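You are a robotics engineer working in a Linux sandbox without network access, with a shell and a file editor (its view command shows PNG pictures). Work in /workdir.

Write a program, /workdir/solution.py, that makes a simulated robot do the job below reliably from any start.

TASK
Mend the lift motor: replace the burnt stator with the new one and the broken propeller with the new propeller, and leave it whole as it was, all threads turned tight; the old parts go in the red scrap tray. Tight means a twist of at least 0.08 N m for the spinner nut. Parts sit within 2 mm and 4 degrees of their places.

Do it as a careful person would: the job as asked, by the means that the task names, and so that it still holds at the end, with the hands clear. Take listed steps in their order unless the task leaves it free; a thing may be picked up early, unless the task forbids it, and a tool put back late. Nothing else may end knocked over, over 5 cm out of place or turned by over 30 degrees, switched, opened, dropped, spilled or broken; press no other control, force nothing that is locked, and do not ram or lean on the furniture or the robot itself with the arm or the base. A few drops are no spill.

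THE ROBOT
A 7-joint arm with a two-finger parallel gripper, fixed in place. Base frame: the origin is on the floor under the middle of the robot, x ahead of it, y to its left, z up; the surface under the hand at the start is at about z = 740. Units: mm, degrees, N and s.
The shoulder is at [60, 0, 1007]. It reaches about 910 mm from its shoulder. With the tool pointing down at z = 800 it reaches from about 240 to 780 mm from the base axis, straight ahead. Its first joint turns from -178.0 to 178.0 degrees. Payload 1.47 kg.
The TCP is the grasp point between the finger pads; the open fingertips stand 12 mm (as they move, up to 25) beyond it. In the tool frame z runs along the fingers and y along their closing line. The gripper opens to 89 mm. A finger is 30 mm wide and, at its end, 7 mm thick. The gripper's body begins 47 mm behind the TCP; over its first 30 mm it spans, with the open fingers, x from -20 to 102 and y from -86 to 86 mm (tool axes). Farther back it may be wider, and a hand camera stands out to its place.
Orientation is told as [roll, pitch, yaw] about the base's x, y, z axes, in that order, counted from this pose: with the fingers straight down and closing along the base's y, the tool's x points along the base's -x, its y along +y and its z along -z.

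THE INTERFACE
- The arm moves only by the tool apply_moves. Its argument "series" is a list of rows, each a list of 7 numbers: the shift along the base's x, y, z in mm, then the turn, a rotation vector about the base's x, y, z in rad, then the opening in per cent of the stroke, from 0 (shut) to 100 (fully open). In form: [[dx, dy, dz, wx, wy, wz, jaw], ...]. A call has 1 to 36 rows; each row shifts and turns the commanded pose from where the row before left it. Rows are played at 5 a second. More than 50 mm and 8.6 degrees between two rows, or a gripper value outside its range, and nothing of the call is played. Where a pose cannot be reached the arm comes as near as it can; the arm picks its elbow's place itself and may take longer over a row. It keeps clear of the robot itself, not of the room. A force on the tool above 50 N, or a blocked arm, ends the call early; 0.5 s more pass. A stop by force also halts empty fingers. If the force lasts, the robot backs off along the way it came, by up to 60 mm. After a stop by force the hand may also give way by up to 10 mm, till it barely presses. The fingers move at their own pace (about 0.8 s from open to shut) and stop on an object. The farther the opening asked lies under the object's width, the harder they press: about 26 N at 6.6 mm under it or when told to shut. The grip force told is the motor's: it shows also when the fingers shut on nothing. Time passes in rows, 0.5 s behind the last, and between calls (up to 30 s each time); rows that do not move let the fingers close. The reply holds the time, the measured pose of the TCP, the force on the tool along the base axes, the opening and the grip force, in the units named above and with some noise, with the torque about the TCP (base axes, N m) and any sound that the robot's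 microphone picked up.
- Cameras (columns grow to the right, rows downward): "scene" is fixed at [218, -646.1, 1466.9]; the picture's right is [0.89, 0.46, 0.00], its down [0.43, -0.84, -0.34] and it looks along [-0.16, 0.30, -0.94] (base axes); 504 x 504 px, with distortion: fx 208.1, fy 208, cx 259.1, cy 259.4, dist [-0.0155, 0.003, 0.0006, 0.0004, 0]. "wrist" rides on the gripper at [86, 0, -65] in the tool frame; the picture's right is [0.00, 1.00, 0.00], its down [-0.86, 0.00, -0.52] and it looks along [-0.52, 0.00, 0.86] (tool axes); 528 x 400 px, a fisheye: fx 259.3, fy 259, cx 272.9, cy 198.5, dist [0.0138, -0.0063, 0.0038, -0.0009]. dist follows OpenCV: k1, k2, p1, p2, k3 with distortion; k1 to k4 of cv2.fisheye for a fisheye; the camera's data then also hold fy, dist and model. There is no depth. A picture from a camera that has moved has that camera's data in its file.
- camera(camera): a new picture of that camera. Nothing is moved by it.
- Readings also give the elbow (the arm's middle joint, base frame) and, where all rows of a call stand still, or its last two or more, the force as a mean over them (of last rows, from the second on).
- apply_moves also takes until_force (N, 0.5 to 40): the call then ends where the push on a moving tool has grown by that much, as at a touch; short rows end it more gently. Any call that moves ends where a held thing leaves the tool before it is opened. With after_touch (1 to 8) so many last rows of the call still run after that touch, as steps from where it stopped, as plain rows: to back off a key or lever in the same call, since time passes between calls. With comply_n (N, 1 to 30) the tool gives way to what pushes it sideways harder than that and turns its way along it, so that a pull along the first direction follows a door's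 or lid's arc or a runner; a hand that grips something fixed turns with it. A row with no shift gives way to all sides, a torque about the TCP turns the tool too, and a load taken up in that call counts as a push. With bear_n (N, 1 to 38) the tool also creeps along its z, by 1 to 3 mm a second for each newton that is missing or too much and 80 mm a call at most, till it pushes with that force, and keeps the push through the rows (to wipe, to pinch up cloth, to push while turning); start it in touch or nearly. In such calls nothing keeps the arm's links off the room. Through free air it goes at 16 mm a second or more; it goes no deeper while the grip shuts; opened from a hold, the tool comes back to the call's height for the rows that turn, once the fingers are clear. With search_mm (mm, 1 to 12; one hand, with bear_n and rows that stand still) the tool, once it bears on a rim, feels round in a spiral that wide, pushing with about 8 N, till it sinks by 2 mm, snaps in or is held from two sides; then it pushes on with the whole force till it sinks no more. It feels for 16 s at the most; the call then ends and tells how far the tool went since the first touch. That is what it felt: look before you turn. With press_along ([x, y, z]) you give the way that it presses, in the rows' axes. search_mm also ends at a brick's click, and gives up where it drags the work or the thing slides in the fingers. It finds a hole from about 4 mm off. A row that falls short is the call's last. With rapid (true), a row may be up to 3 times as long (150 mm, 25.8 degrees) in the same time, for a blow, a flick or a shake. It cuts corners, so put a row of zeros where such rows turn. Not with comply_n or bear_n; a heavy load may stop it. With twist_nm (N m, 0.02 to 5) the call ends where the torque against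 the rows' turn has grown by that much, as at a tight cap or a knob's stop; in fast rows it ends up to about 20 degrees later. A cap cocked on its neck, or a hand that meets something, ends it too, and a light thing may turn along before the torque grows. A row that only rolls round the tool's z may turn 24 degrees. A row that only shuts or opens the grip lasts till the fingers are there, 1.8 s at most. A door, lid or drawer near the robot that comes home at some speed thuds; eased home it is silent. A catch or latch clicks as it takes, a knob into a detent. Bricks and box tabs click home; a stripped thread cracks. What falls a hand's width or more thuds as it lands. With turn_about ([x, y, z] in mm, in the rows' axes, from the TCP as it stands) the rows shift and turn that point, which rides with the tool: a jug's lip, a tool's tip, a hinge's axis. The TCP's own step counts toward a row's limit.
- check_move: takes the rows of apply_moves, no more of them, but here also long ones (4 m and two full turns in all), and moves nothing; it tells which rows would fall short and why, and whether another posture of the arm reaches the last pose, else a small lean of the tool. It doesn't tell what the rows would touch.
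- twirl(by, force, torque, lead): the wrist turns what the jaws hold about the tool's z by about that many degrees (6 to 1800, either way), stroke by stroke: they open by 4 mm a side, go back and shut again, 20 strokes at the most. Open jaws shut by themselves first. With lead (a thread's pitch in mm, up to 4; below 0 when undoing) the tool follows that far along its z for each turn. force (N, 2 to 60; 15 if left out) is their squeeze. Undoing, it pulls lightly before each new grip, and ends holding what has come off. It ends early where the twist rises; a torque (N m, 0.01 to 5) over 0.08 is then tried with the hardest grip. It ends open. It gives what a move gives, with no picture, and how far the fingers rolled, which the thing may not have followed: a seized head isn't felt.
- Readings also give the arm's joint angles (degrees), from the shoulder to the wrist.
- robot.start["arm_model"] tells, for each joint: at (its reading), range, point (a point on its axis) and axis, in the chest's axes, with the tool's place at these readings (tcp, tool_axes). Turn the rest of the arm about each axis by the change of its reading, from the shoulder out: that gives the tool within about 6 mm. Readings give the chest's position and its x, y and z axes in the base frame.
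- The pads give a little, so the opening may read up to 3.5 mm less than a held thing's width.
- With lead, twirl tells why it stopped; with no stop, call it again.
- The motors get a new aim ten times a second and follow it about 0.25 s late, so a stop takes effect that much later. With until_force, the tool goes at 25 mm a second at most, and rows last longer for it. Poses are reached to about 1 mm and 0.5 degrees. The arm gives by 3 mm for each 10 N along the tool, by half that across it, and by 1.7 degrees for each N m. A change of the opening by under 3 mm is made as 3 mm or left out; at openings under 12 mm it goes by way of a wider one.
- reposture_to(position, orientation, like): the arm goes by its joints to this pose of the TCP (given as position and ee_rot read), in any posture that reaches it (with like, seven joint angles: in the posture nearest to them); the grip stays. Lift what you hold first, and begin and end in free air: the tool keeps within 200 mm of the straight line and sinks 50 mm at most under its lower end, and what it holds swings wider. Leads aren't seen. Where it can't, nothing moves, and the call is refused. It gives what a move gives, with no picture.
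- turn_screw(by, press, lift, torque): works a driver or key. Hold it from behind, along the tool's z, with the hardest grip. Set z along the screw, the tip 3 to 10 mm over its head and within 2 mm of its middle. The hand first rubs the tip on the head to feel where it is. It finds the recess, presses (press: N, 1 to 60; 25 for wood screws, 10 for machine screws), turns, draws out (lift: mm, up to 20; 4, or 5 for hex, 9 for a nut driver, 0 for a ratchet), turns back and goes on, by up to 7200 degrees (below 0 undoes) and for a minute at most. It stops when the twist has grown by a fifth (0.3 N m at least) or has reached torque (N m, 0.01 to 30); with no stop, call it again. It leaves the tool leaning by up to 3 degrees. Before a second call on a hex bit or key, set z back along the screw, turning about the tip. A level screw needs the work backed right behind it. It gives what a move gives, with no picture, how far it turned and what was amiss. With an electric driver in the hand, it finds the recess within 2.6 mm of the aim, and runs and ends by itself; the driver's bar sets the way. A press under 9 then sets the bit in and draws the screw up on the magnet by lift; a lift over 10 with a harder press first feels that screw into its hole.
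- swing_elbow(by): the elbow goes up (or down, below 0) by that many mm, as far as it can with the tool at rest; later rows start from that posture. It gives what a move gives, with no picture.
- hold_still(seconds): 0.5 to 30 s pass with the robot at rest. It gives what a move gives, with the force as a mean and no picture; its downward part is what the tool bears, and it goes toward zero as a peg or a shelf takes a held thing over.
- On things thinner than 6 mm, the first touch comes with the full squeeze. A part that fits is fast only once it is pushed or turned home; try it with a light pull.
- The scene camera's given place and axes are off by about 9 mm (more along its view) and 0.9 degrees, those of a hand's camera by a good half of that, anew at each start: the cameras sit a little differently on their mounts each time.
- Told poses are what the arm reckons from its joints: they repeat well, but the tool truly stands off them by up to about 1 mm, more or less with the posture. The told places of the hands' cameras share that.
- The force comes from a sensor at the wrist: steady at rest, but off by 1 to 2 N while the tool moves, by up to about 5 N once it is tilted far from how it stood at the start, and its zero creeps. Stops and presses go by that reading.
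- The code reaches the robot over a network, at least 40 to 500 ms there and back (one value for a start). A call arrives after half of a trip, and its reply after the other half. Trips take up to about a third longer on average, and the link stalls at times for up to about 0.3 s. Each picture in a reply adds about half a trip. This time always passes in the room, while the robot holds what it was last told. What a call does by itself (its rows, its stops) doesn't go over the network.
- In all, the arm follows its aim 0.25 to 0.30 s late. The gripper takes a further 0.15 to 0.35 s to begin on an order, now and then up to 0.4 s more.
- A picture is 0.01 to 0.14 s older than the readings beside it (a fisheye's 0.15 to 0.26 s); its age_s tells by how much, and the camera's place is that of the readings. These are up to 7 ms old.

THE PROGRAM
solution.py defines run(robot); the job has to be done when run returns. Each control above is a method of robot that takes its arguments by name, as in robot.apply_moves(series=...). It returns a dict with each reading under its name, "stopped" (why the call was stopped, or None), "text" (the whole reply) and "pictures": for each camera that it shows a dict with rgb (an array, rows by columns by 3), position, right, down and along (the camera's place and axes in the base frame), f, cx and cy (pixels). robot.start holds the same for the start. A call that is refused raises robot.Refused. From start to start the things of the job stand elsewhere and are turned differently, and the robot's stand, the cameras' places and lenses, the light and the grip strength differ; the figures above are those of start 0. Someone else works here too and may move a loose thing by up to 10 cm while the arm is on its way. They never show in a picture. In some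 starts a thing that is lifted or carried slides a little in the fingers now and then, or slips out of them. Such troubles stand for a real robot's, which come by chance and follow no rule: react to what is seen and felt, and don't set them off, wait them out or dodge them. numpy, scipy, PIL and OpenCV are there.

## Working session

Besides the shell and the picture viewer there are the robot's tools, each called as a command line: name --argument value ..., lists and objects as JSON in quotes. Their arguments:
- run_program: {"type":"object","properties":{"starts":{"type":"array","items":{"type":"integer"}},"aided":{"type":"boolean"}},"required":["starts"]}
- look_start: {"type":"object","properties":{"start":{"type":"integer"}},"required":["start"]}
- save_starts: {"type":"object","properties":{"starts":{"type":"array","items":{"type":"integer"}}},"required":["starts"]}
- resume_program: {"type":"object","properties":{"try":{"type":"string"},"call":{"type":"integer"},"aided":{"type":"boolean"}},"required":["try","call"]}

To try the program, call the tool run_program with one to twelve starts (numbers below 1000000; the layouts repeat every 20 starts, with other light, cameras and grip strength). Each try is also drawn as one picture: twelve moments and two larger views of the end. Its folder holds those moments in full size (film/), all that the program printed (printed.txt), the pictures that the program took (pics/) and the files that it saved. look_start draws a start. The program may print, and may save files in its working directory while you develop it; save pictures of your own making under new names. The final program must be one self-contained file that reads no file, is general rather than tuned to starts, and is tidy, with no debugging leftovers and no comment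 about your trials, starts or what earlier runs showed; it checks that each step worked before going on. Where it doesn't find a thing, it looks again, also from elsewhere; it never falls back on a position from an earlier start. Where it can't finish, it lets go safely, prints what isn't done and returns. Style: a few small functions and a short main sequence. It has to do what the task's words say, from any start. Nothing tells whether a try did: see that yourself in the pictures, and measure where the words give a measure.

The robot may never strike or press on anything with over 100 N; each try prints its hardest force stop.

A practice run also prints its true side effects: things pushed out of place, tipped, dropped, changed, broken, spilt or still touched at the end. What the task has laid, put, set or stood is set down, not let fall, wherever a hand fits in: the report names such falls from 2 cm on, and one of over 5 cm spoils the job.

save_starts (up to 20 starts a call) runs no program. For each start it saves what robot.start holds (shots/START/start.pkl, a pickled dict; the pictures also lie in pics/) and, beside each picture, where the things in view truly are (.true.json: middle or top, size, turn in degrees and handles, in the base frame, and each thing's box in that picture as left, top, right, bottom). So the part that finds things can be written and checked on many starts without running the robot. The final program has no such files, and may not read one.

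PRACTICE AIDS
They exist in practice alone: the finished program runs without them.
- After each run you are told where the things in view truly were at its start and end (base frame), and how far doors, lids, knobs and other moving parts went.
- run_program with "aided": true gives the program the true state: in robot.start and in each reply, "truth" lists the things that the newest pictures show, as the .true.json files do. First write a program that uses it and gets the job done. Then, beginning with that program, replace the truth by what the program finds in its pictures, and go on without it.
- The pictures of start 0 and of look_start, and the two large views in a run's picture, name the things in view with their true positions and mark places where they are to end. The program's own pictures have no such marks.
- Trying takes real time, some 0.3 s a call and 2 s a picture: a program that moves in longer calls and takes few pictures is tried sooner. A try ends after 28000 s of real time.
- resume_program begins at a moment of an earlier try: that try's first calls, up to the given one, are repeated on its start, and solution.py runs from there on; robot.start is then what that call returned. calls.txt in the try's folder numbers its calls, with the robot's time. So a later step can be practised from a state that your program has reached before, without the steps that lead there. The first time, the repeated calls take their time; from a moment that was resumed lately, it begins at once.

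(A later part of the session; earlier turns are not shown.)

```bash
cd /workdir; for f in dev/e*.py; do echo "=== $f"; wc -l $f; done; cat dev/sheet.py; cat dev/overview.py; cat shots/6/*.json 2>/dev/null | head -50; ls shots/6 shots/6/pics
```

```text
=== dev/e1.py
33 dev/e1.py
=== dev/e10.py
15 dev/e10.py
=== dev/e11.py
27 dev/e11.py
=== dev/e12.py
22 dev/e12.py
=== dev/e13.py
21 dev/e13.py
=== dev/e14.py
12 dev/e14.py
=== dev/e2.py
17 dev/e2.py
=== dev/e3.py
17 dev/e3.py
=== dev/e4.py
10 dev/e4.py
=== dev/e5.py
15 dev/e5.py
=== dev/e6.py
12 dev/e6.py
=== dev/e7.py
45 dev/e7.py
=== dev/e8.py
37 dev/e8.py
=== dev/e9.py
36 dev/e9.py
import sys, cv2, numpy as np, glob, os
# usage: sheet.py out cols scale rot180 crop(x0,y0,x1,y1|-) files...
out, cols, sc, rot, crop = sys.argv[1], int(sys.argv[2]), float(sys.argv[3]), int(sys.argv[4]), sys.argv[5]
L=[]
for f in sys.argv[6:]:
    im=cv2.imread(f)
    if crop!='-':
        x0,y0,x1,y1=map(int,crop.split(',')); im=im[y0:y1,x0:x1]
    if rot: im=im[::-1,::-1]
    im=cv2.resize(im,None,fx=sc,fy=sc,interpolation=cv2.INTER_CUBIC)
    cv2.putText(im,'/'.join(f.split('/')[-3::2]),(5,15),0,0.5,(0,255,255),1)
    L.append(im)
while len(L)%cols: L.append(np.zeros_like(L[0]))
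cv2.imwrite(out,np.vstack([np.hstack(L[i:i+cols]) for i in range(0,len(L),cols)]))
import pickle, json, numpy as np, cv2
W=[];S=[]
for i in range(20):
    d=pickle.load(open(f'shots/{i}/start.pkl','rb'))
    th={}
    for c in ('scene','wrist'):
        for t in json.load(open(f'shots/{i}/pics/000_{c}.true.json'))['things']:
            th[t['name']]=t
    print('---',i,d['position'],d['ee_rot'],d['joint angles'],'scene',d['pictures']['scene']['position'], d['pictures']['scene']['rgb'].shape, d['pictures']['scene']['f'], d['pictures']['wrist']['rgb'].shape, d['pictures']['wrist']['f'], d['arm_model']['point'][0], d['chest position'])
    for n,t in sorted(th.items()):
        print('   ',n,t.get('centre',t.get('top')),t.get('size'),t.get('yaw'),t.get('tilt'),t.get('foot_top_z'), t.get('handles',''))
    W.append(d['pictures']['wrist']['rgb']);S.append(d['pictures']['scene']['rgb'])
def sheet(L,n,name,sz):
    L=[cv2.resize(x,sz) for x in L]
    rows=[np.hstack(L[i:i+n]) for i in range(0,len(L),n)]
    cv2.imwrite(name,np.vstack(rows)[:,:,::-1])
sheet(W,4,'view/wrists.png',(480,364));sheet(S,5,'view/scenes.png',(400,400))
shots/6:
pics
start.pkl

shots/6/pics:
000_scene.json
000_scene.png
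000_scene.true.json
000_wrist.json
000_wrist.png
000_wrist.true.json
```

```bash
cd /workdir; for f in dev/e7.py dev/e8.py dev/e9.py dev/e10.py dev/e11.py dev/e12.py dev/e13.py dev/e14.py; do echo "=== $f"; cat $f; done; cat shots/6/pics/000_wrist.json; cat shots/6/pics/000_wrist.true.json
```

```text
=== dev/e7.py
def run(robot):
    a = Arm(robot)
    m = np.array([436.0,-401.0]); yaw=-45; H = Rz(yaw+90); B = Rz(yaw)
    at = lambda u, v: m + (B @ [u, v, 0])[:2]
    a.roll(-144, post=0); a.roll(-90, post=0); a.go(R=H); a.pic(); wall()
    pn, pc, pb = at(90,-105), at(25,-105), at(-45,-105)
    path(a, [([*pn, 868], H, 0, 40), ([*pn, 786], H, 0, 30)], settle=0)
    setdown(a, 779, 36, 'nut'); a.pic(); a.tr('spinner nut'); wall()
    path(a, [([*pn, 820], H, 36, 30)]); a.pic()
    path(a, [([*pn, 875], H, 36, 30), ([*m, 875], H, 36, 40)]); a.pic()
    path(a, [([*m, 838.6], H, 36, 15)]); a.show(); a.pic()
    play(a, still(0, 3)); a.show('collar'); a.pic()
    a.rel([0,0,6], step=1); a.show('up'); a.rel([0,0,24], step=8); a.show('up'); a.pic(); a.tr('propeller collar', 'motor bell', 'broken propeller')
    path(a, [([*pc, 868], H, 0, 40), ([*pc, 782], H, 0, 30)], settle=0)
    setdown(a, 775.6, 36, 'collar'); a.pic(); a.tr('propeller collar'); wall()
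    path(a, [([*pc, 820], H, 36, 30)]); a.pic()
    HP = Rz(yaw+98)
    path(a, [([*pc, 875], H, 36, 30), ([*m, 875], HP, 36, 40)]); a.pic()
    path(a, [([*m, 827.8], HP, 36, 15)]); a.show(); a.pic()
    play(a, still(0, 3)); a.show('prop'); a.pic()
    a.rel([0,0,6], step=1); a.show('up'); a.rel([0,0,36], step=8); a.show('up'); a.pic(); a.tr('motor bell', 'broken propeller')
    HT = Rz(yaw+180); pt = at(50,-233)
    path(a, [([*pt, 870], HT, 0, 40), ([*pt, 787], HT, 0, 30)], settle=0)
    setdown(a, 779.8, 36, 'prop'); a.pic(); a.tr('broken propeller'); wall()
    path(a, [([*pt, 875], HT, 36, 30), ([*m, 875], H, 64, 40)]); a.pic()
    path(a, [([*m, 807], H, 64, 20)]); a.show(); a.pic()
    play(a, still(0, 3)); a.show('bell'); a.pic()
    for i in range(5):
        a.rel([0,0,2], step=1, settle=2); a.show('up')
    a.rel([0,0,40], step=8); a.show('up'); a.pic(); a.tr('motor bell', 'burnt stator')
    path(a, [([*pb, 857], H, 0, 40), ([*pb, 800], H, 0, 30)], settle=0)
    setdown(a, 777, 64, 'bell'); a.pic(); a.tr('motor bell'); wall()
    path(a, [([*pb, 850], H, 64, 30)]); a.pic()
    path(a, [([*m, 850], H, 56, 40)]); a.pic()
    path(a, [([*m, 804.2], H, 56, 20)]); a.show(); a.pic()
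    play(a, still(0, 3)); a.show('stator'); a.pic()
    for i in range(5):
        a.rel([0,0,2], step=1, settle=2); a.show('up')
    a.rel([0,0,36], step=8); a.show('up'); a.pic(); a.tr('burnt stator')
    ps = at(35,-186)
    path(a, [([*at(35,0), 865], H, 0, 40), ([*ps, 865], H, 0, 40), ([*ps, 786], H, 0, 30)], settle=0)
    setdown(a, 779.2, 56, 'stator'); a.pic(); a.tr('burnt stator'); wall()
    path(a, [([*ps, 875], H, 56, 30)]); a.pic()
    path(a, [([*m, 875], H, 56, 40)]); a.pic()
    path(a, [([*m, 830], H, 56, 40)]); a.pic()
=== dev/e8.py
def run(robot):
    a = Arm(robot)
    m = np.array([436.1,-400.8]); yaw=-45; H = Rz(yaw+90); B = Rz(yaw)
    at = lambda u, v: m + (B @ [u, v, 0])[:2]
    pn, pc, pb = np.array([425.2,-539.6]), np.array([380.2,-492.8]), np.array([329.9,-443.1])
    s = np.array([611.0,-386.0]); HS = Rz(yaw+105)
    path(a, [([*m, 860], H, 56, 30), ([*s, 860], HS, 56, 40), ([*s, 830], HS, 56, 40)]); a.pic()
    path(a, [([*s, 775.2], HS, 56, 20)]); a.pic()
    play(a, still(0, 3)); a.show('stator'); a.pic()
    path(a, [([*s, 850], HS, 0, 30), ([*m, 850], H, 0, 40)]); a.pic(); a.tr('new stator')
    probe(a, m, 819.2, 804.2, [(2,0),(1.3,0),(0.6,0),(0,0)], H, 'stator'); a.pic()
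    play(a, still(56)); a.show('open'); a.pic(); a.tr('new stator'); wall()
    path(a, [([*m, 850], H, 64, 30)]); a.pic()
    path(a, [([*pb, 850], H, 64, 40), ([*pb, 779.5], H, 64, 20)]); a.show()
    play(a, still(0, 3)); a.show('bell'); a.pic()
    path(a, [([*pb, 840], H, 0, 30), ([*m, 840], H, 0, 40)]); a.pic(); a.tr('motor bell')
    probe(a, m, 824, 807, [(2,0),(1.3,0),(0.6,0),(0,0)], H, 'bell'); a.pic(); a.tr('motor bell')
    a.rel([0,0,-3], step=1, until_force=8, settle=0); a.show('press'); a.sync()
    play(a, still(64)); a.show('open'); a.pic(); a.tr('motor bell'); wall()
    q = np.array([609.5,-291.2]); HQ = Rz(yaw+180); HP = Rz(yaw+98)
    path(a, [([*m, 875], H, 64, 30), ([*q, 875], HQ, 36, 40), ([*q, 830], HQ, 36, 40)]); a.pic()
    path(a, [([*q, 787.6], HQ, 36, 20)]); a.show(); a.pic()
    play(a, still(0, 3)); a.show('prop'); a.pic()
    a.rel([0,0,6], step=1); a.show('up')
    path(a, [([*q, 870], HQ, 0, 20), ([*m, 870], HP, 0, 40)]); a.pic(); a.tr('new propeller')
    probe(a, m, 854.6, 827.6, [(2,0),(1.3,0),(0.6,0),(0,0)], HP, 'prop'); a.pic()
    play(a, still(36)); a.show('open'); a.pic(); a.tr('new propeller'); wall()
    path(a, [([*m, 875], HP, 36, 30)]); a.pic()
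    path(a, [([*pc, 875], H, 36, 40), ([*pc, 775.6], H, 36, 20)]); a.show()
    play(a, still(0, 3)); a.show('collar'); a.pic()
    path(a, [([*pc, 870], H, 0, 30), ([*m, 870], H, 0, 40)]); a.pic(); a.tr('propeller collar')
    probe(a, m, 854.6, 838.6, [(2,0),(1.3,0),(0.6,0),(0,0)], H, 'collar'); a.pic()
    play(a, still(36)); a.show('open'); a.pic(); a.tr('propeller collar'); wall()
    path(a, [([*m, 875], H, 36, 30)]); a.pic()
    path(a, [([*pn, 875], H, 36, 40), ([*pn, 776], H, 36, 20)]); a.show()
    play(a, still(0, 3)); a.show('nut'); a.pic()
    path(a, [([*pn, 870], H, 0, 30), ([*m, 870], H, 0, 40)]); a.pic(); a.tr('spinner nut')
=== dev/e9.py
def run(robot):
    a = Arm(robot)
    m = np.array([436.1,-400.8]); yaw=-45; H = Rz(yaw+90); B = Rz(yaw)
    at = lambda u, v: m + (B @ [u, v, 0])[:2]
    pn, pc, pb = np.array([425.2,-539.6]), np.array([380.2,-492.8]), np.array([329.9,-443.1])
    s = np.array([611.0,-386.0]); HS = Rz(yaw+105)
    path(a, [([*m, 860], H, 56, 30), ([*s, 860], HS, 56, 40), ([*s, 775.2], HS, 56, 30)])
    play(a, still(0, 1)); a.show('stator')
    path(a, [([*s, 850], HS, 0, 30), ([*m, 850], H, 0, 40)], settle=0)
    insert(a, m + [2.0, 1.5], 819.2, 804.2, 'stator')
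    play(a, still(56)); a.show('open'); a.sync(); a.pic(); a.tr('new stator'); wall()
    path(a, [([*m, 850], H, 64, 30), ([*pb, 850], H, 64, 40), ([*pb, 779.5], H, 64, 20)]); a.show()
    play(a, still(0, 1)); a.show('bell')
    path(a, [([*pb, 840], H, 0, 30), ([*m, 840], H, 0, 40)], settle=0)
    insert(a, m, 824, 807, 'bell')
    for i in range(8):
        a.rel([0,0,-1], settle=2); a.show('press')
        if 'heard' in a.last['text']: break
    a.rel([0,0,-1], settle=2); a.show('press')
    a.z(a.p[2], settle=2); a.show('relax')
    play(a, still(64)); a.show('open'); fix(a); a.pic(); a.tr('motor bell'); wall()
    q = np.array([609.5,-291.2]); HQ = Rz(yaw+180); HP = Rz(yaw+98)
    path(a, [([*m, 875], H, 64, 30), ([*q, 875], HQ, 36, 40), ([*q, 787.8], HQ, 36, 30)]); a.show()
    play(a, still(0, 1)); a.show('prop')
    path(a, [([*q, 800], HQ, 0, 5), ([*q, 870], HQ, 0, 30), ([*m, 870], HP, 0, 40)], settle=0)
    insert(a, m, 854.6, 827.6, 'prop')
    play(a, still(36)); a.show('open'); fix(a); a.pic(); a.tr('new propeller'); wall()
    path(a, [([*m, 875], HP, 36, 30), ([*pc, 875], H, 36, 40), ([*pc, 775.6], H, 36, 30)]); a.show()
    play(a, still(0, 1)); a.show('collar')
    path(a, [([*pc, 870], H, 0, 30), ([*m, 870], H, 0, 40)], settle=0); a.pic(); a.tr('new propeller')
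    insert(a, m + [-1.5, 2], 854.6, 838.6, 'collar')
    play(a, still(36)); a.show('open'); fix(a); a.pic(); a.tr('propeller collar', 'new propeller'); wall()
    path(a, [([*m, 875], H, 36, 30), ([*pn, 875], H, 36, 40), ([*pn, 776], H, 36, 30)]); a.show()
    play(a, still(0, 1)); a.show('nut')
    path(a, [([*pn, 870], H, 0, 30), ([*m, 870], H, 0, 40)], settle=0)
    play(a, spin(10, 0)); a.show('wound'); a.go([*m, 858]); a.pic(); a.tr('spinner nut', 'new propeller')
=== dev/e10.py
def run(robot):
    a = Arm(robot); wall()
    m = a.p[:2]
    for f in (7, 12):
        play(a, still(0, 7), bear_n=f, comply_n=1); a.show('bear %d' % f)
        if 'heard' in a.last['text']: break
    play(a, still(64, 1)); a.show('open')
    play(a, up(60, 64, 3) + still(64, 1)); a.show('up'); a.sync()
    a.go([*m, 860], gap=0); a.show('closed'); a.pic(); a.tr('motor bell')
    a.z(848, step=2, until_force=3, settle=0); a.show('touch')
    for f in (10, 16, 22, 28, 35):
        play(a, still(0, 6), bear_n=f, comply_n=1); a.show('bear %d' % f)
        if 'heard' in a.last['text']: break
    play(a, up(30, 0, 3) + still(0, 1)); a.show('up'); a.sync()
    a.pic(); a.tr('motor bell'); wall()
=== dev/e11.py
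def insert(a, xy, ztouch, zseat, tag):
    a.go([*xy, ztouch+3], settle=0); fix(a)
    a.go([*xy, zseat-3], step=2.5, until_force=4, settle=0); a.show(tag+' down'); print('    expected', ztouch, zseat)
    if a.p[2] > zseat + 2.5:
        play(a, still(0, 5), bear_n=8, search_mm=4); a.show(tag+' search'); a.sync()
def run(robot):
    a = Arm(robot)
    m = np.array([436.1,-400.8]); yaw=-45; H = Rz(yaw+90); B = Rz(yaw)
    pn, pc = np.array([425.2,-539.6]), np.array([379.4,-492.8])
    q = np.array([609.5,-291.2]); HQ = Rz(yaw+180); HP = Rz(yaw+98)
    path(a, [([*q, 866], HQ, 36, 40), ([*q, 820], HQ, 36, 30)], settle=0); fix(a); a.go([*q, 787.8], settle=0); a.show()
    play(a, still(0, 1)); a.show('prop')
    path(a, [([*q, 800], HQ, 0, 5), ([*q, 870], HQ, 0, 30), ([*m, 870], HP, 0, 40)], settle=0)
    insert(a, m, 854.6, 827.6, 'prop')
    play(a, still(36)); a.show('open'); a.pic(); a.tr('new propeller'); wall()
    path(a, [([*m, 875], HP, 36, 30), ([*pc, 875], H, 36, 40), ([*pc, 810], H, 36, 30)], settle=0); fix(a); a.go([*pc, 775.6], settle=0); a.show()
    play(a, still(0, 1)); a.show('collar')
    path(a, [([*pc, 870], H, 0, 30), ([*m, 870], H, 0, 40)], settle=0); a.pic(); a.tr('new propeller')
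    insert(a, m, 854.6, 838.6, 'collar')
    play(a, still(36)); a.show('open'); a.pic(); a.tr('propeller collar', 'new propeller'); wall()
    path(a, [([*m, 875], H, 36, 30), ([*pn, 875], H, 36, 40), ([*pn, 815], H, 36, 30)], settle=0); fix(a); a.go([*pn, 776], settle=0); a.show()
    play(a, still(0, 1)); a.show('nut')
    path(a, [([*pn, 870], H, 0, 30), ([*m, 866], H, 0, 40)], settle=0)
    play(a, spin(10, 0)); a.show('wound'); fix(a); a.go([*m, 859], settle=0); a.pic(); a.tr('spinner nut', 'new propeller')
    a.z(848, step=1.5, until_force=2, settle=0); a.show('touch'); wall()
    play(a, still(0,2) + spin(-12, 0) + still(0, 2), bear_n=3); a.show('first'); a.sync(); a.pic(); a.tr('spinner nut', 'new propeller')
    play(a, up(6, 0, 6), until_force=2.5); a.show('pull'); a.sync(); wall()
=== dev/e12.py
def run(robot):
    a = Arm(robot); wall()
    for k in range(4):
        play(a, still(28) + spin(12, 28) + still(0) + spin(-12, 0, -1.0) + still(0, 2)); a.show('stroke %d' % k)
    a.pic(); a.tr('spinner nut', 'new propeller', 'propeller collar')
    play(a, still(28) + spin(12, 28) + still(0)); a.show('regrip')
    for k in range(4):
        rows = [[0,0,-1.25*6/360,0,0,-np.radians(6),0]]*12
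        rep = play(a, rows + still(0,2), twist_nm=0.04); a.show('slow %d' % k)
        if rep['stopped']: break
    else:
        play(a, still(28) + spin(12, 28) + still(0)); a.show('regrip')
        for k in range(4):
            rep = play(a, rows + still(0,2), twist_nm=0.04); a.show('slow %d' % k)
            if rep['stopped']: break
    a.pic(); a.tr('spinner nut', 'new propeller', 'propeller collar', 'motor bell')
    for k in range(10):
        play(a, [[0,0,0,0,0,-np.radians(3),0]] + still(0,2)); a.show('step %d' % k)
        if a.last['ft_torque'][2] > 0.17: break
    a.pic(); a.tr('spinner nut', 'new propeller', 'propeller collar', 'motor bell')
    play(a, still(36)); a.show('open'); play(a, up(40,36,2)); a.show('up')
    a.pic(); a.tr('spinner nut', 'new propeller', 'propeller collar', 'motor bell')
=== dev/e13.py
def run(robot):
    a = Arm(robot); wall(); print(a.last['joint angles'])
    m = a.p[:2]
    def J(tag): print(tag, a.last['time_s'], np.round(a.p - a.cp, 1), a.last['ee_rot'], a.last['joint angles'])
    a.go([*m, 847.5], gap=28); J('down')
    play(a, spin(4, 28) + still(28,2) + still(0)); a.show('regrip'); J('')
    play(a, spin(-8, 0, -0.5) + still(0,2), twist_nm=0.07); a.show('fast'); J('')
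    if not a.last['stopped']:
        play(a, still(28) + spin(8, 28) + still(28,2) + still(0)); a.show('regrip'); J('')
        play(a, [[0,0,-6/360,0,0,-np.radians(6),0]]*32 + still(0,2), twist_nm=0.07); a.show('slow'); J('')
    a.pic(); a.tr('spinner nut', 'new propeller', 'propeller collar', 'motor bell')
    for k in range(14):
        play(a, [[0,0,0,0,0,-np.radians(2 if k < 6 else 5),0]] + still(0,2)); a.show('step %d' % k)
        if 'heard' in a.last['text']: break
        if k in (3, 7): a.pic(); a.tr('spinner nut')
    a.pic(); a.tr('spinner nut', 'new propeller', 'propeller collar', 'motor bell')
    play(a, still(36)); a.show('open'); play(a, up(40,36,2)); a.show('up'); a.sync()
    a.pic(); a.tr('spinner nut', 'new propeller', 'propeller collar', 'motor bell')
    a.go(R=Rz(135)); J('mid')
    for s in (1,1,1,1,1,1,-1,-1,-1,-1,-1,-1,-1,-1,-1,-1,-1,-1,1,1,1,1,1,1):
        play(a, spin(s, 36)); J('spin')
=== dev/e14.py
def run(robot):
    a = Arm(robot); wall()
    for tw in (0.15, 0.15, 0.2):
        play(a, [[0,0,0,0,0,-np.radians(3),0]]*20, twist_nm=tw); a.show('tw %.2f' % tw)
        a.pic(); a.tr('spinner nut')
    a.take(robot.twirl(by=60, force=30, torque=0.15, lead=1.0)); a.show('twirl'); a.pic(); a.tr('spinner nut')
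    a.take(robot.twirl(by=90, force=60, torque=1.0, lead=1.0)); a.show('twirl'); a.pic(); a.tr('spinner nut', 'motor bell', 'new propeller')
    a.sync()
    play(a, still(0))
    for k in range(12):
        play(a, [[0,0,0,0,0,-np.radians(4),0]]); a.show('step %d' % k)
    a.pic(); a.tr('spinner nut', 'motor bell', 'new propeller')
{"position": [165.0, -346.5, 1154.9], "right": [0.0003, 1.0, 0.0022], "down": [0.8546, -0.0013, 0.5193], "along": [0.5193, 0.0017, -0.8546], "f": 259.3, "cx": 272.9, "cy": 198.5, "fy": 259.0, "dist": [0.0138, -0.0063, 0.0038, -0.0009], "model": "fisheye", "age_s": 0.22}{"time_s": 0.0, "things": [{"name": "new stator", "centre": [611.0, -386.0, 756.0], "size": [40.0, 40.0, 14.0], "yaw": -90.0, "tilt": 0, "foot_top_z": [749.0, 763.0], "box": [244, 269, 263, 284]}, {"name": "new propeller", "centre": [610.0, -291.0, 766.0], "size": [202.0, 24.0, 11.0], "yaw": 135.0, "tilt": 0, "foot_top_z": [761.0, 772.0], "box": [264, 256, 331, 299]}, {"name": "propeller collar", "centre": [436.0, -401.0, 816.0], "size": [22.0, 22.0, 8.0], "yaw": -135.0, "tilt": 0, "foot_top_z": [812.0, 820.0]}, {"name": "motor bell", "centre": [436.0, -401.0, 802.0], "size": [48.0, 48.0, 52.0], "yaw": -135.0, "tilt": 0, "foot_top_z": [776.0, 828.0], "box": [226, 209, 254, 238]}, {"name": "spinner nut", "centre": [436.0, -401.0, 833.0], "size": [21.0, 21.0, 25.0], "yaw": -135.0, "tilt": 0, "foot_top_z": [820.0, 845.0], "box": [231, 230, 244, 247]}, {"name": "burnt stator", "centre": [436.0, -401.0, 785.0], "size": [40.0, 40.0, 14.0], "yaw": -135.0, "tilt": 0, "foot_top_z": [778.0, 792.0], "box": [233, 219, 250, 232]}, {"name": "broken propeller", "centre": [445.0, -389.0, 806.0], "size": [172.0, 24.0, 11.0], "yaw": -127.0, "tilt": 0, "foot_top_z": [801.0, 812.0], "box": [200, 206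, 286, 257]}, {"name": "lift scrap", "top": [314.0, -573.0, 753.0], "size": [109.0, 239.0], "yaw": -135.0}, {"name": "motor test block", "centre": [436.0, -401.0, 771.0], "size": [110.0, 84.0, 44.0], "yaw": -135.0, "tilt": 0, "foot_top_z": [749.0, 793.0], "box": [205, 181, 278, 246]}, {"name": "red scrap tray", "centre": [314.0, -573.0, 761.0], "size": [115.0, 245.0, 24.0], "yaw": -135.0, "tilt": 0, "foot_top_z": [749.0, 773.0], "box": [92, 77, 210, 220]}, {"name": "blue project board", "centre": [461.0, -426.0, 756.0], "size": [550.0, 260.0, 33.0], "yaw": -135.0, "tilt": 0, "foot_top_z": [740.0, 773.0], "box": [100, 69, 359, 303]}]}
```

View /workdir/view/wrists.png

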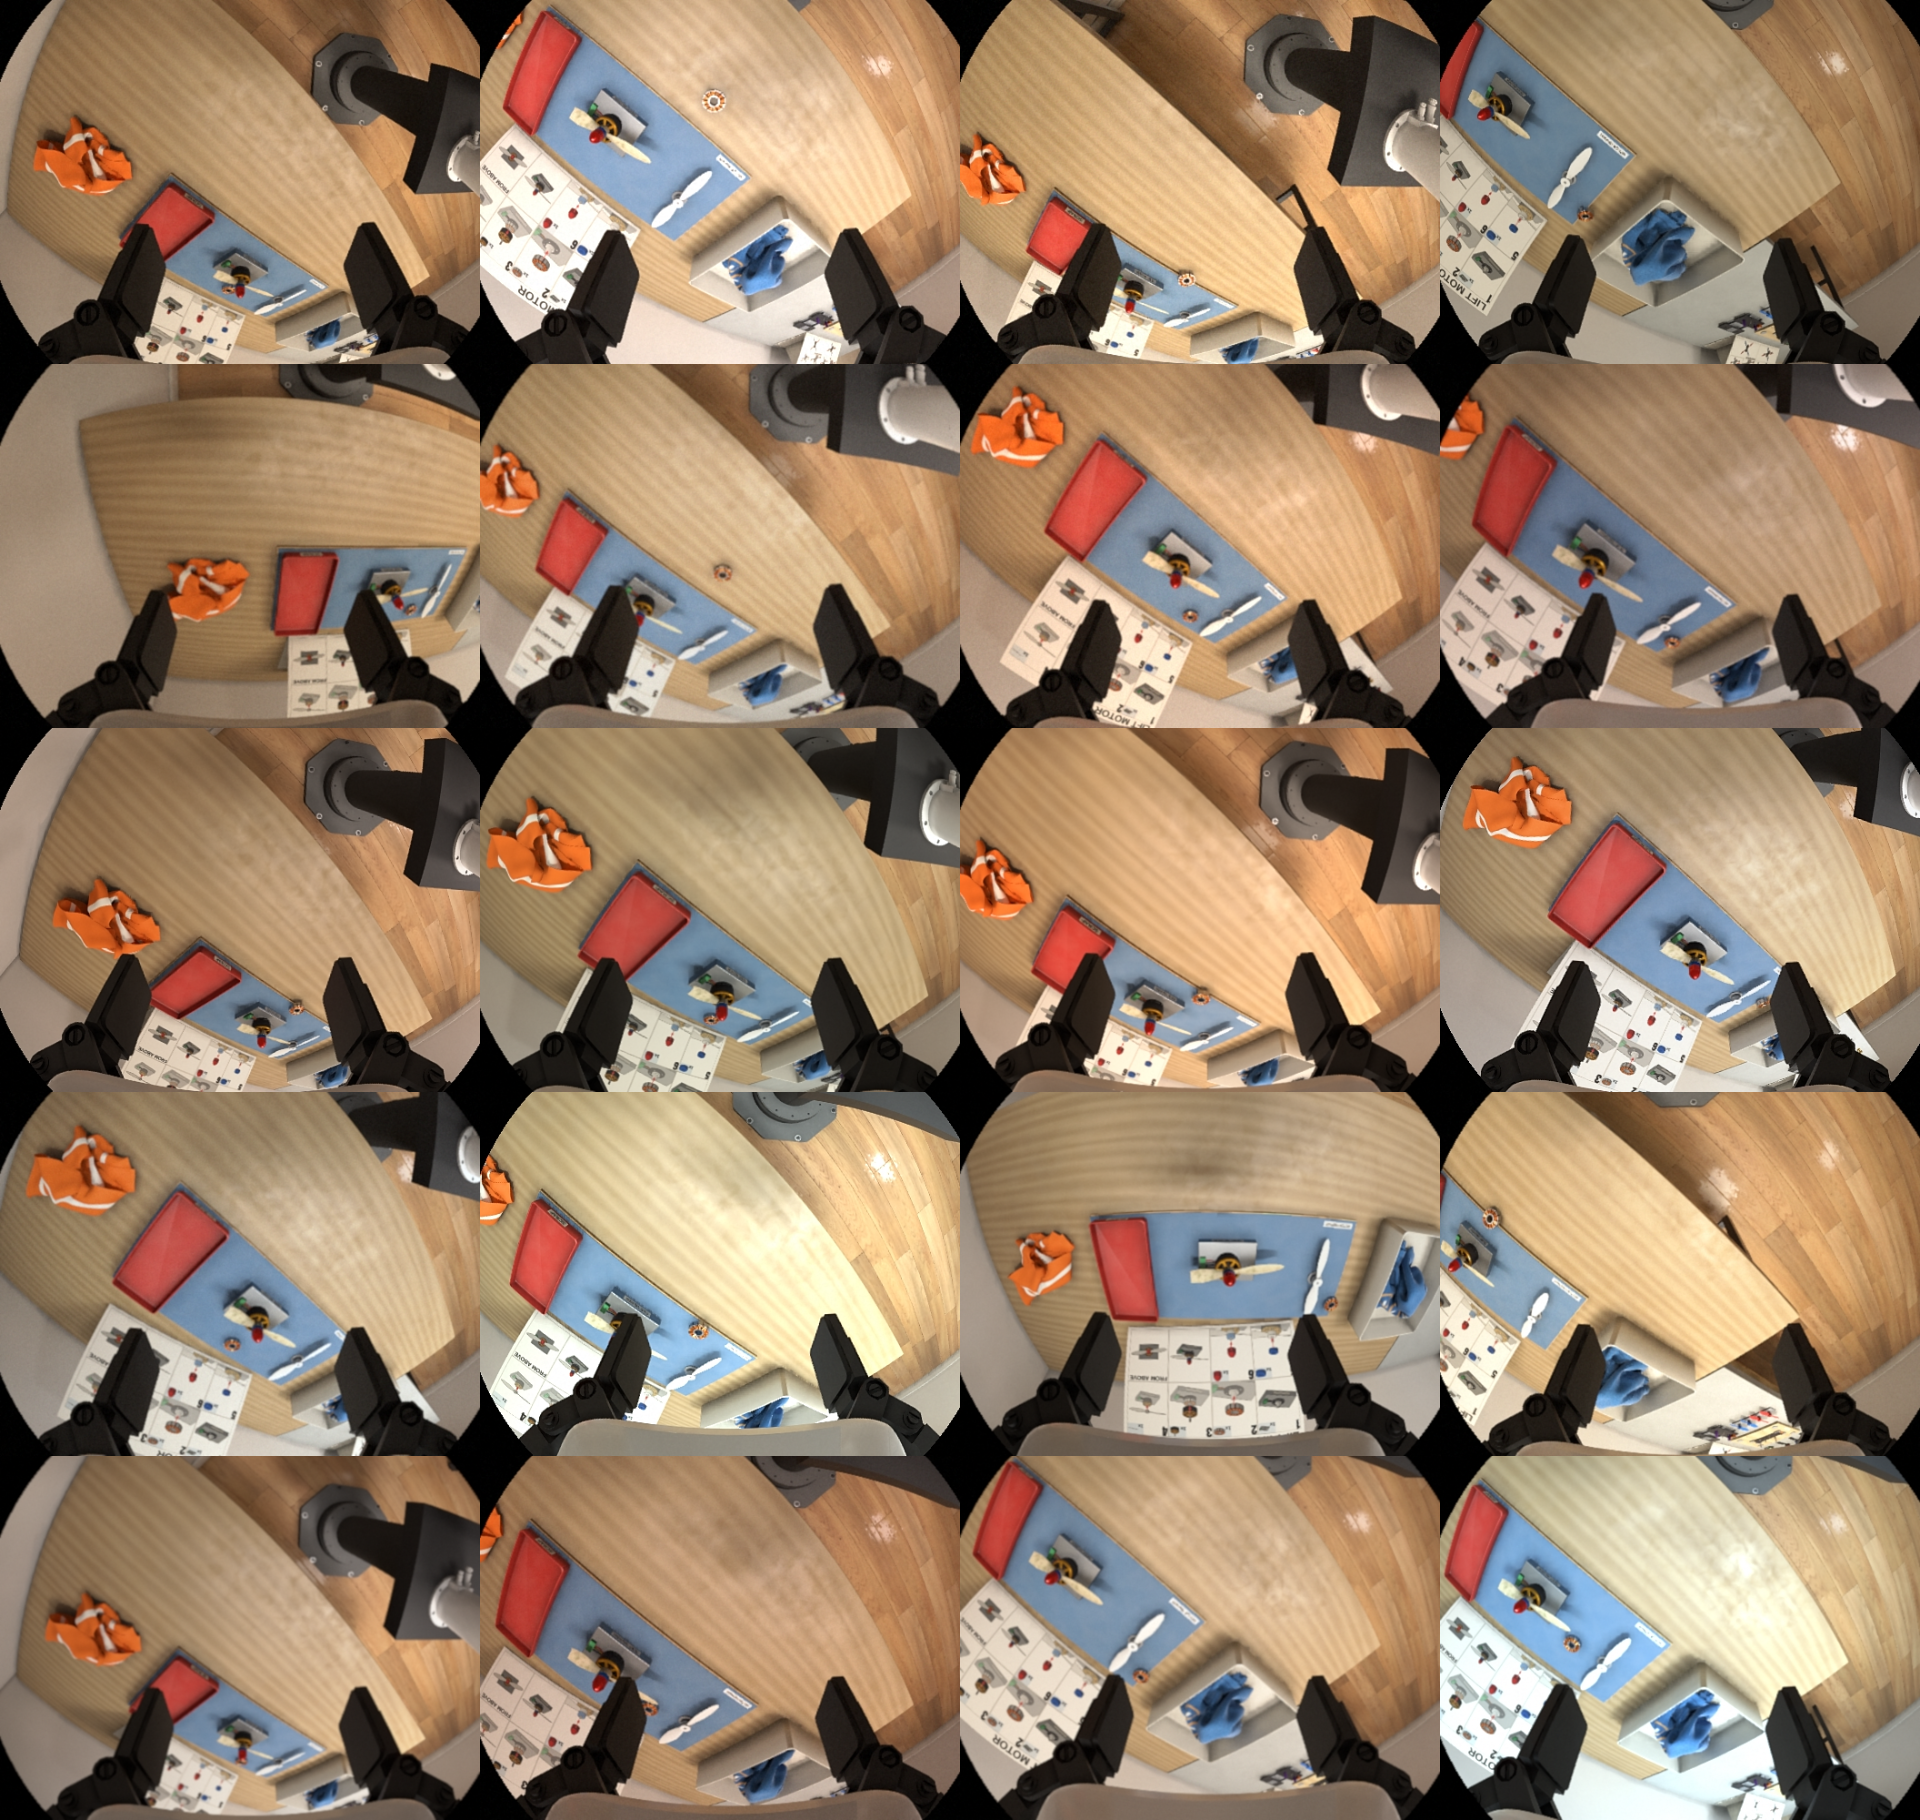

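```bash
cd /workdir; ls runs/003_start6/pics | tr '\n' ' '; echo; ls runs/009_start6/pics | tr '\n' ' '; echo; ls runs/010_start6/pics | tr '\n' ' '; echo;  ls runs/014_start6/pics | tr '\n' ' '; python3 dev/sheet.py view/a.png 4 0.9 0 - $(ls runs/003_start6/pics/*wrist.png | head -16); python3 dev/sheet.py view/b.png 5 0.75 0 - $(ls runs/009_start6/pics/*wrist.png | head -30)
```

```text
000_scene.json 000_scene.png 000_wrist.json 000_wrist.png 003_wrist.json 003_wrist.png 006_wrist.json 006_wrist.png 010_wrist.json 010_wrist.png 013_wrist.json 013_wrist.png 016_wrist.json 016_wrist.png 020_wrist.json 020_wrist.png 023_wrist.json 023_wrist.png 027_wrist.json 027_wrist.png 030_wrist.json 030_wrist.png 033_wrist.json 033_wrist.png 037_wrist.json 037_wrist.png 040_wrist.json 040_wrist.png 044_wrist.json 044_wrist.png 047_wrist.json 047_wrist.png 050_wrist.json 050_wrist.png 054_wrist.json 054_wrist.png 057_wrist.json 057_wrist.png 
065_wrist.json 065_wrist.png 070_wrist.json 070_wrist.png 074_wrist.json 074_wrist.png 076_wrist.json 076_wrist.png 079_wrist.json 079_wrist.png 081_wrist.json 081_wrist.png 083_wrist.json 083_wrist.png 086_wrist.json 086_wrist.png 091_wrist.json 091_wrist.png 093_wrist.json 093_wrist.png 095_wrist.json 095_wrist.png 098_wrist.json 098_wrist.png 100_wrist.json 100_wrist.png 103_wrist.json 103_wrist.png 108_wrist.json 108_wrist.png 110_wrist.json 110_wrist.png 112_wrist.json 112_wrist.png 115_wrist.json 115_wrist.png 122_wrist.json 122_wrist.png 127_wrist.json 127_wrist.png 129_wrist.json 129_wrist.png 131_wrist.json 131_wrist.png 133_wrist.json 133_wrist.png 136_wrist.json 136_wrist.png 143_wrist.json 143_wrist.png 148_wrist.json 148_wrist.png 150_wrist.json 150_wrist.png 152_wrist.json 152_wrist.png 154_wrist.json 154_wrist.png 
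156_wrist.json 156_wrist.png 158_wrist.json 158_wrist.png 160_wrist.json 160_wrist.png 162_wrist.json 162_wrist.png 164_wrist.json 164_wrist.png 191_wrist.json 191_wrist.png 193_wrist.json 193_wrist.png 195_wrist.json 195_wrist.png 199_wrist.json 199_wrist.png 201_wrist.json 201_wrist.png 215_wrist.json 215_wrist.png 218_wrist.json 218_wrist.png 220_wrist.json 220_wrist.png 222_wrist.json 222_wrist.png 225_wrist.json 225_wrist.png 228_wrist.json 228_wrist.png 242_wrist.json 242_wrist.png 244_wrist.json 244_wrist.png 246_wrist.json 246_wrist.png 249_wrist.json 249_wrist.png 251_wrist.json 251_wrist.png 266_wrist.json 266_wrist.png 268_wrist.json 268_wrist.png 270_wrist.json 270_wrist.png 274_wrist.json 274_wrist.png 276_wrist.json 276_wrist.png 
187_wrist.json 187_wrist.png 196_wrist.json 196_wrist.png 201_wrist.json 201_wrist.png 206_wrist.json 206_wrist.png 213_wrist.json 213_wrist.png 217_wrist.json 217_wrist.png 
```

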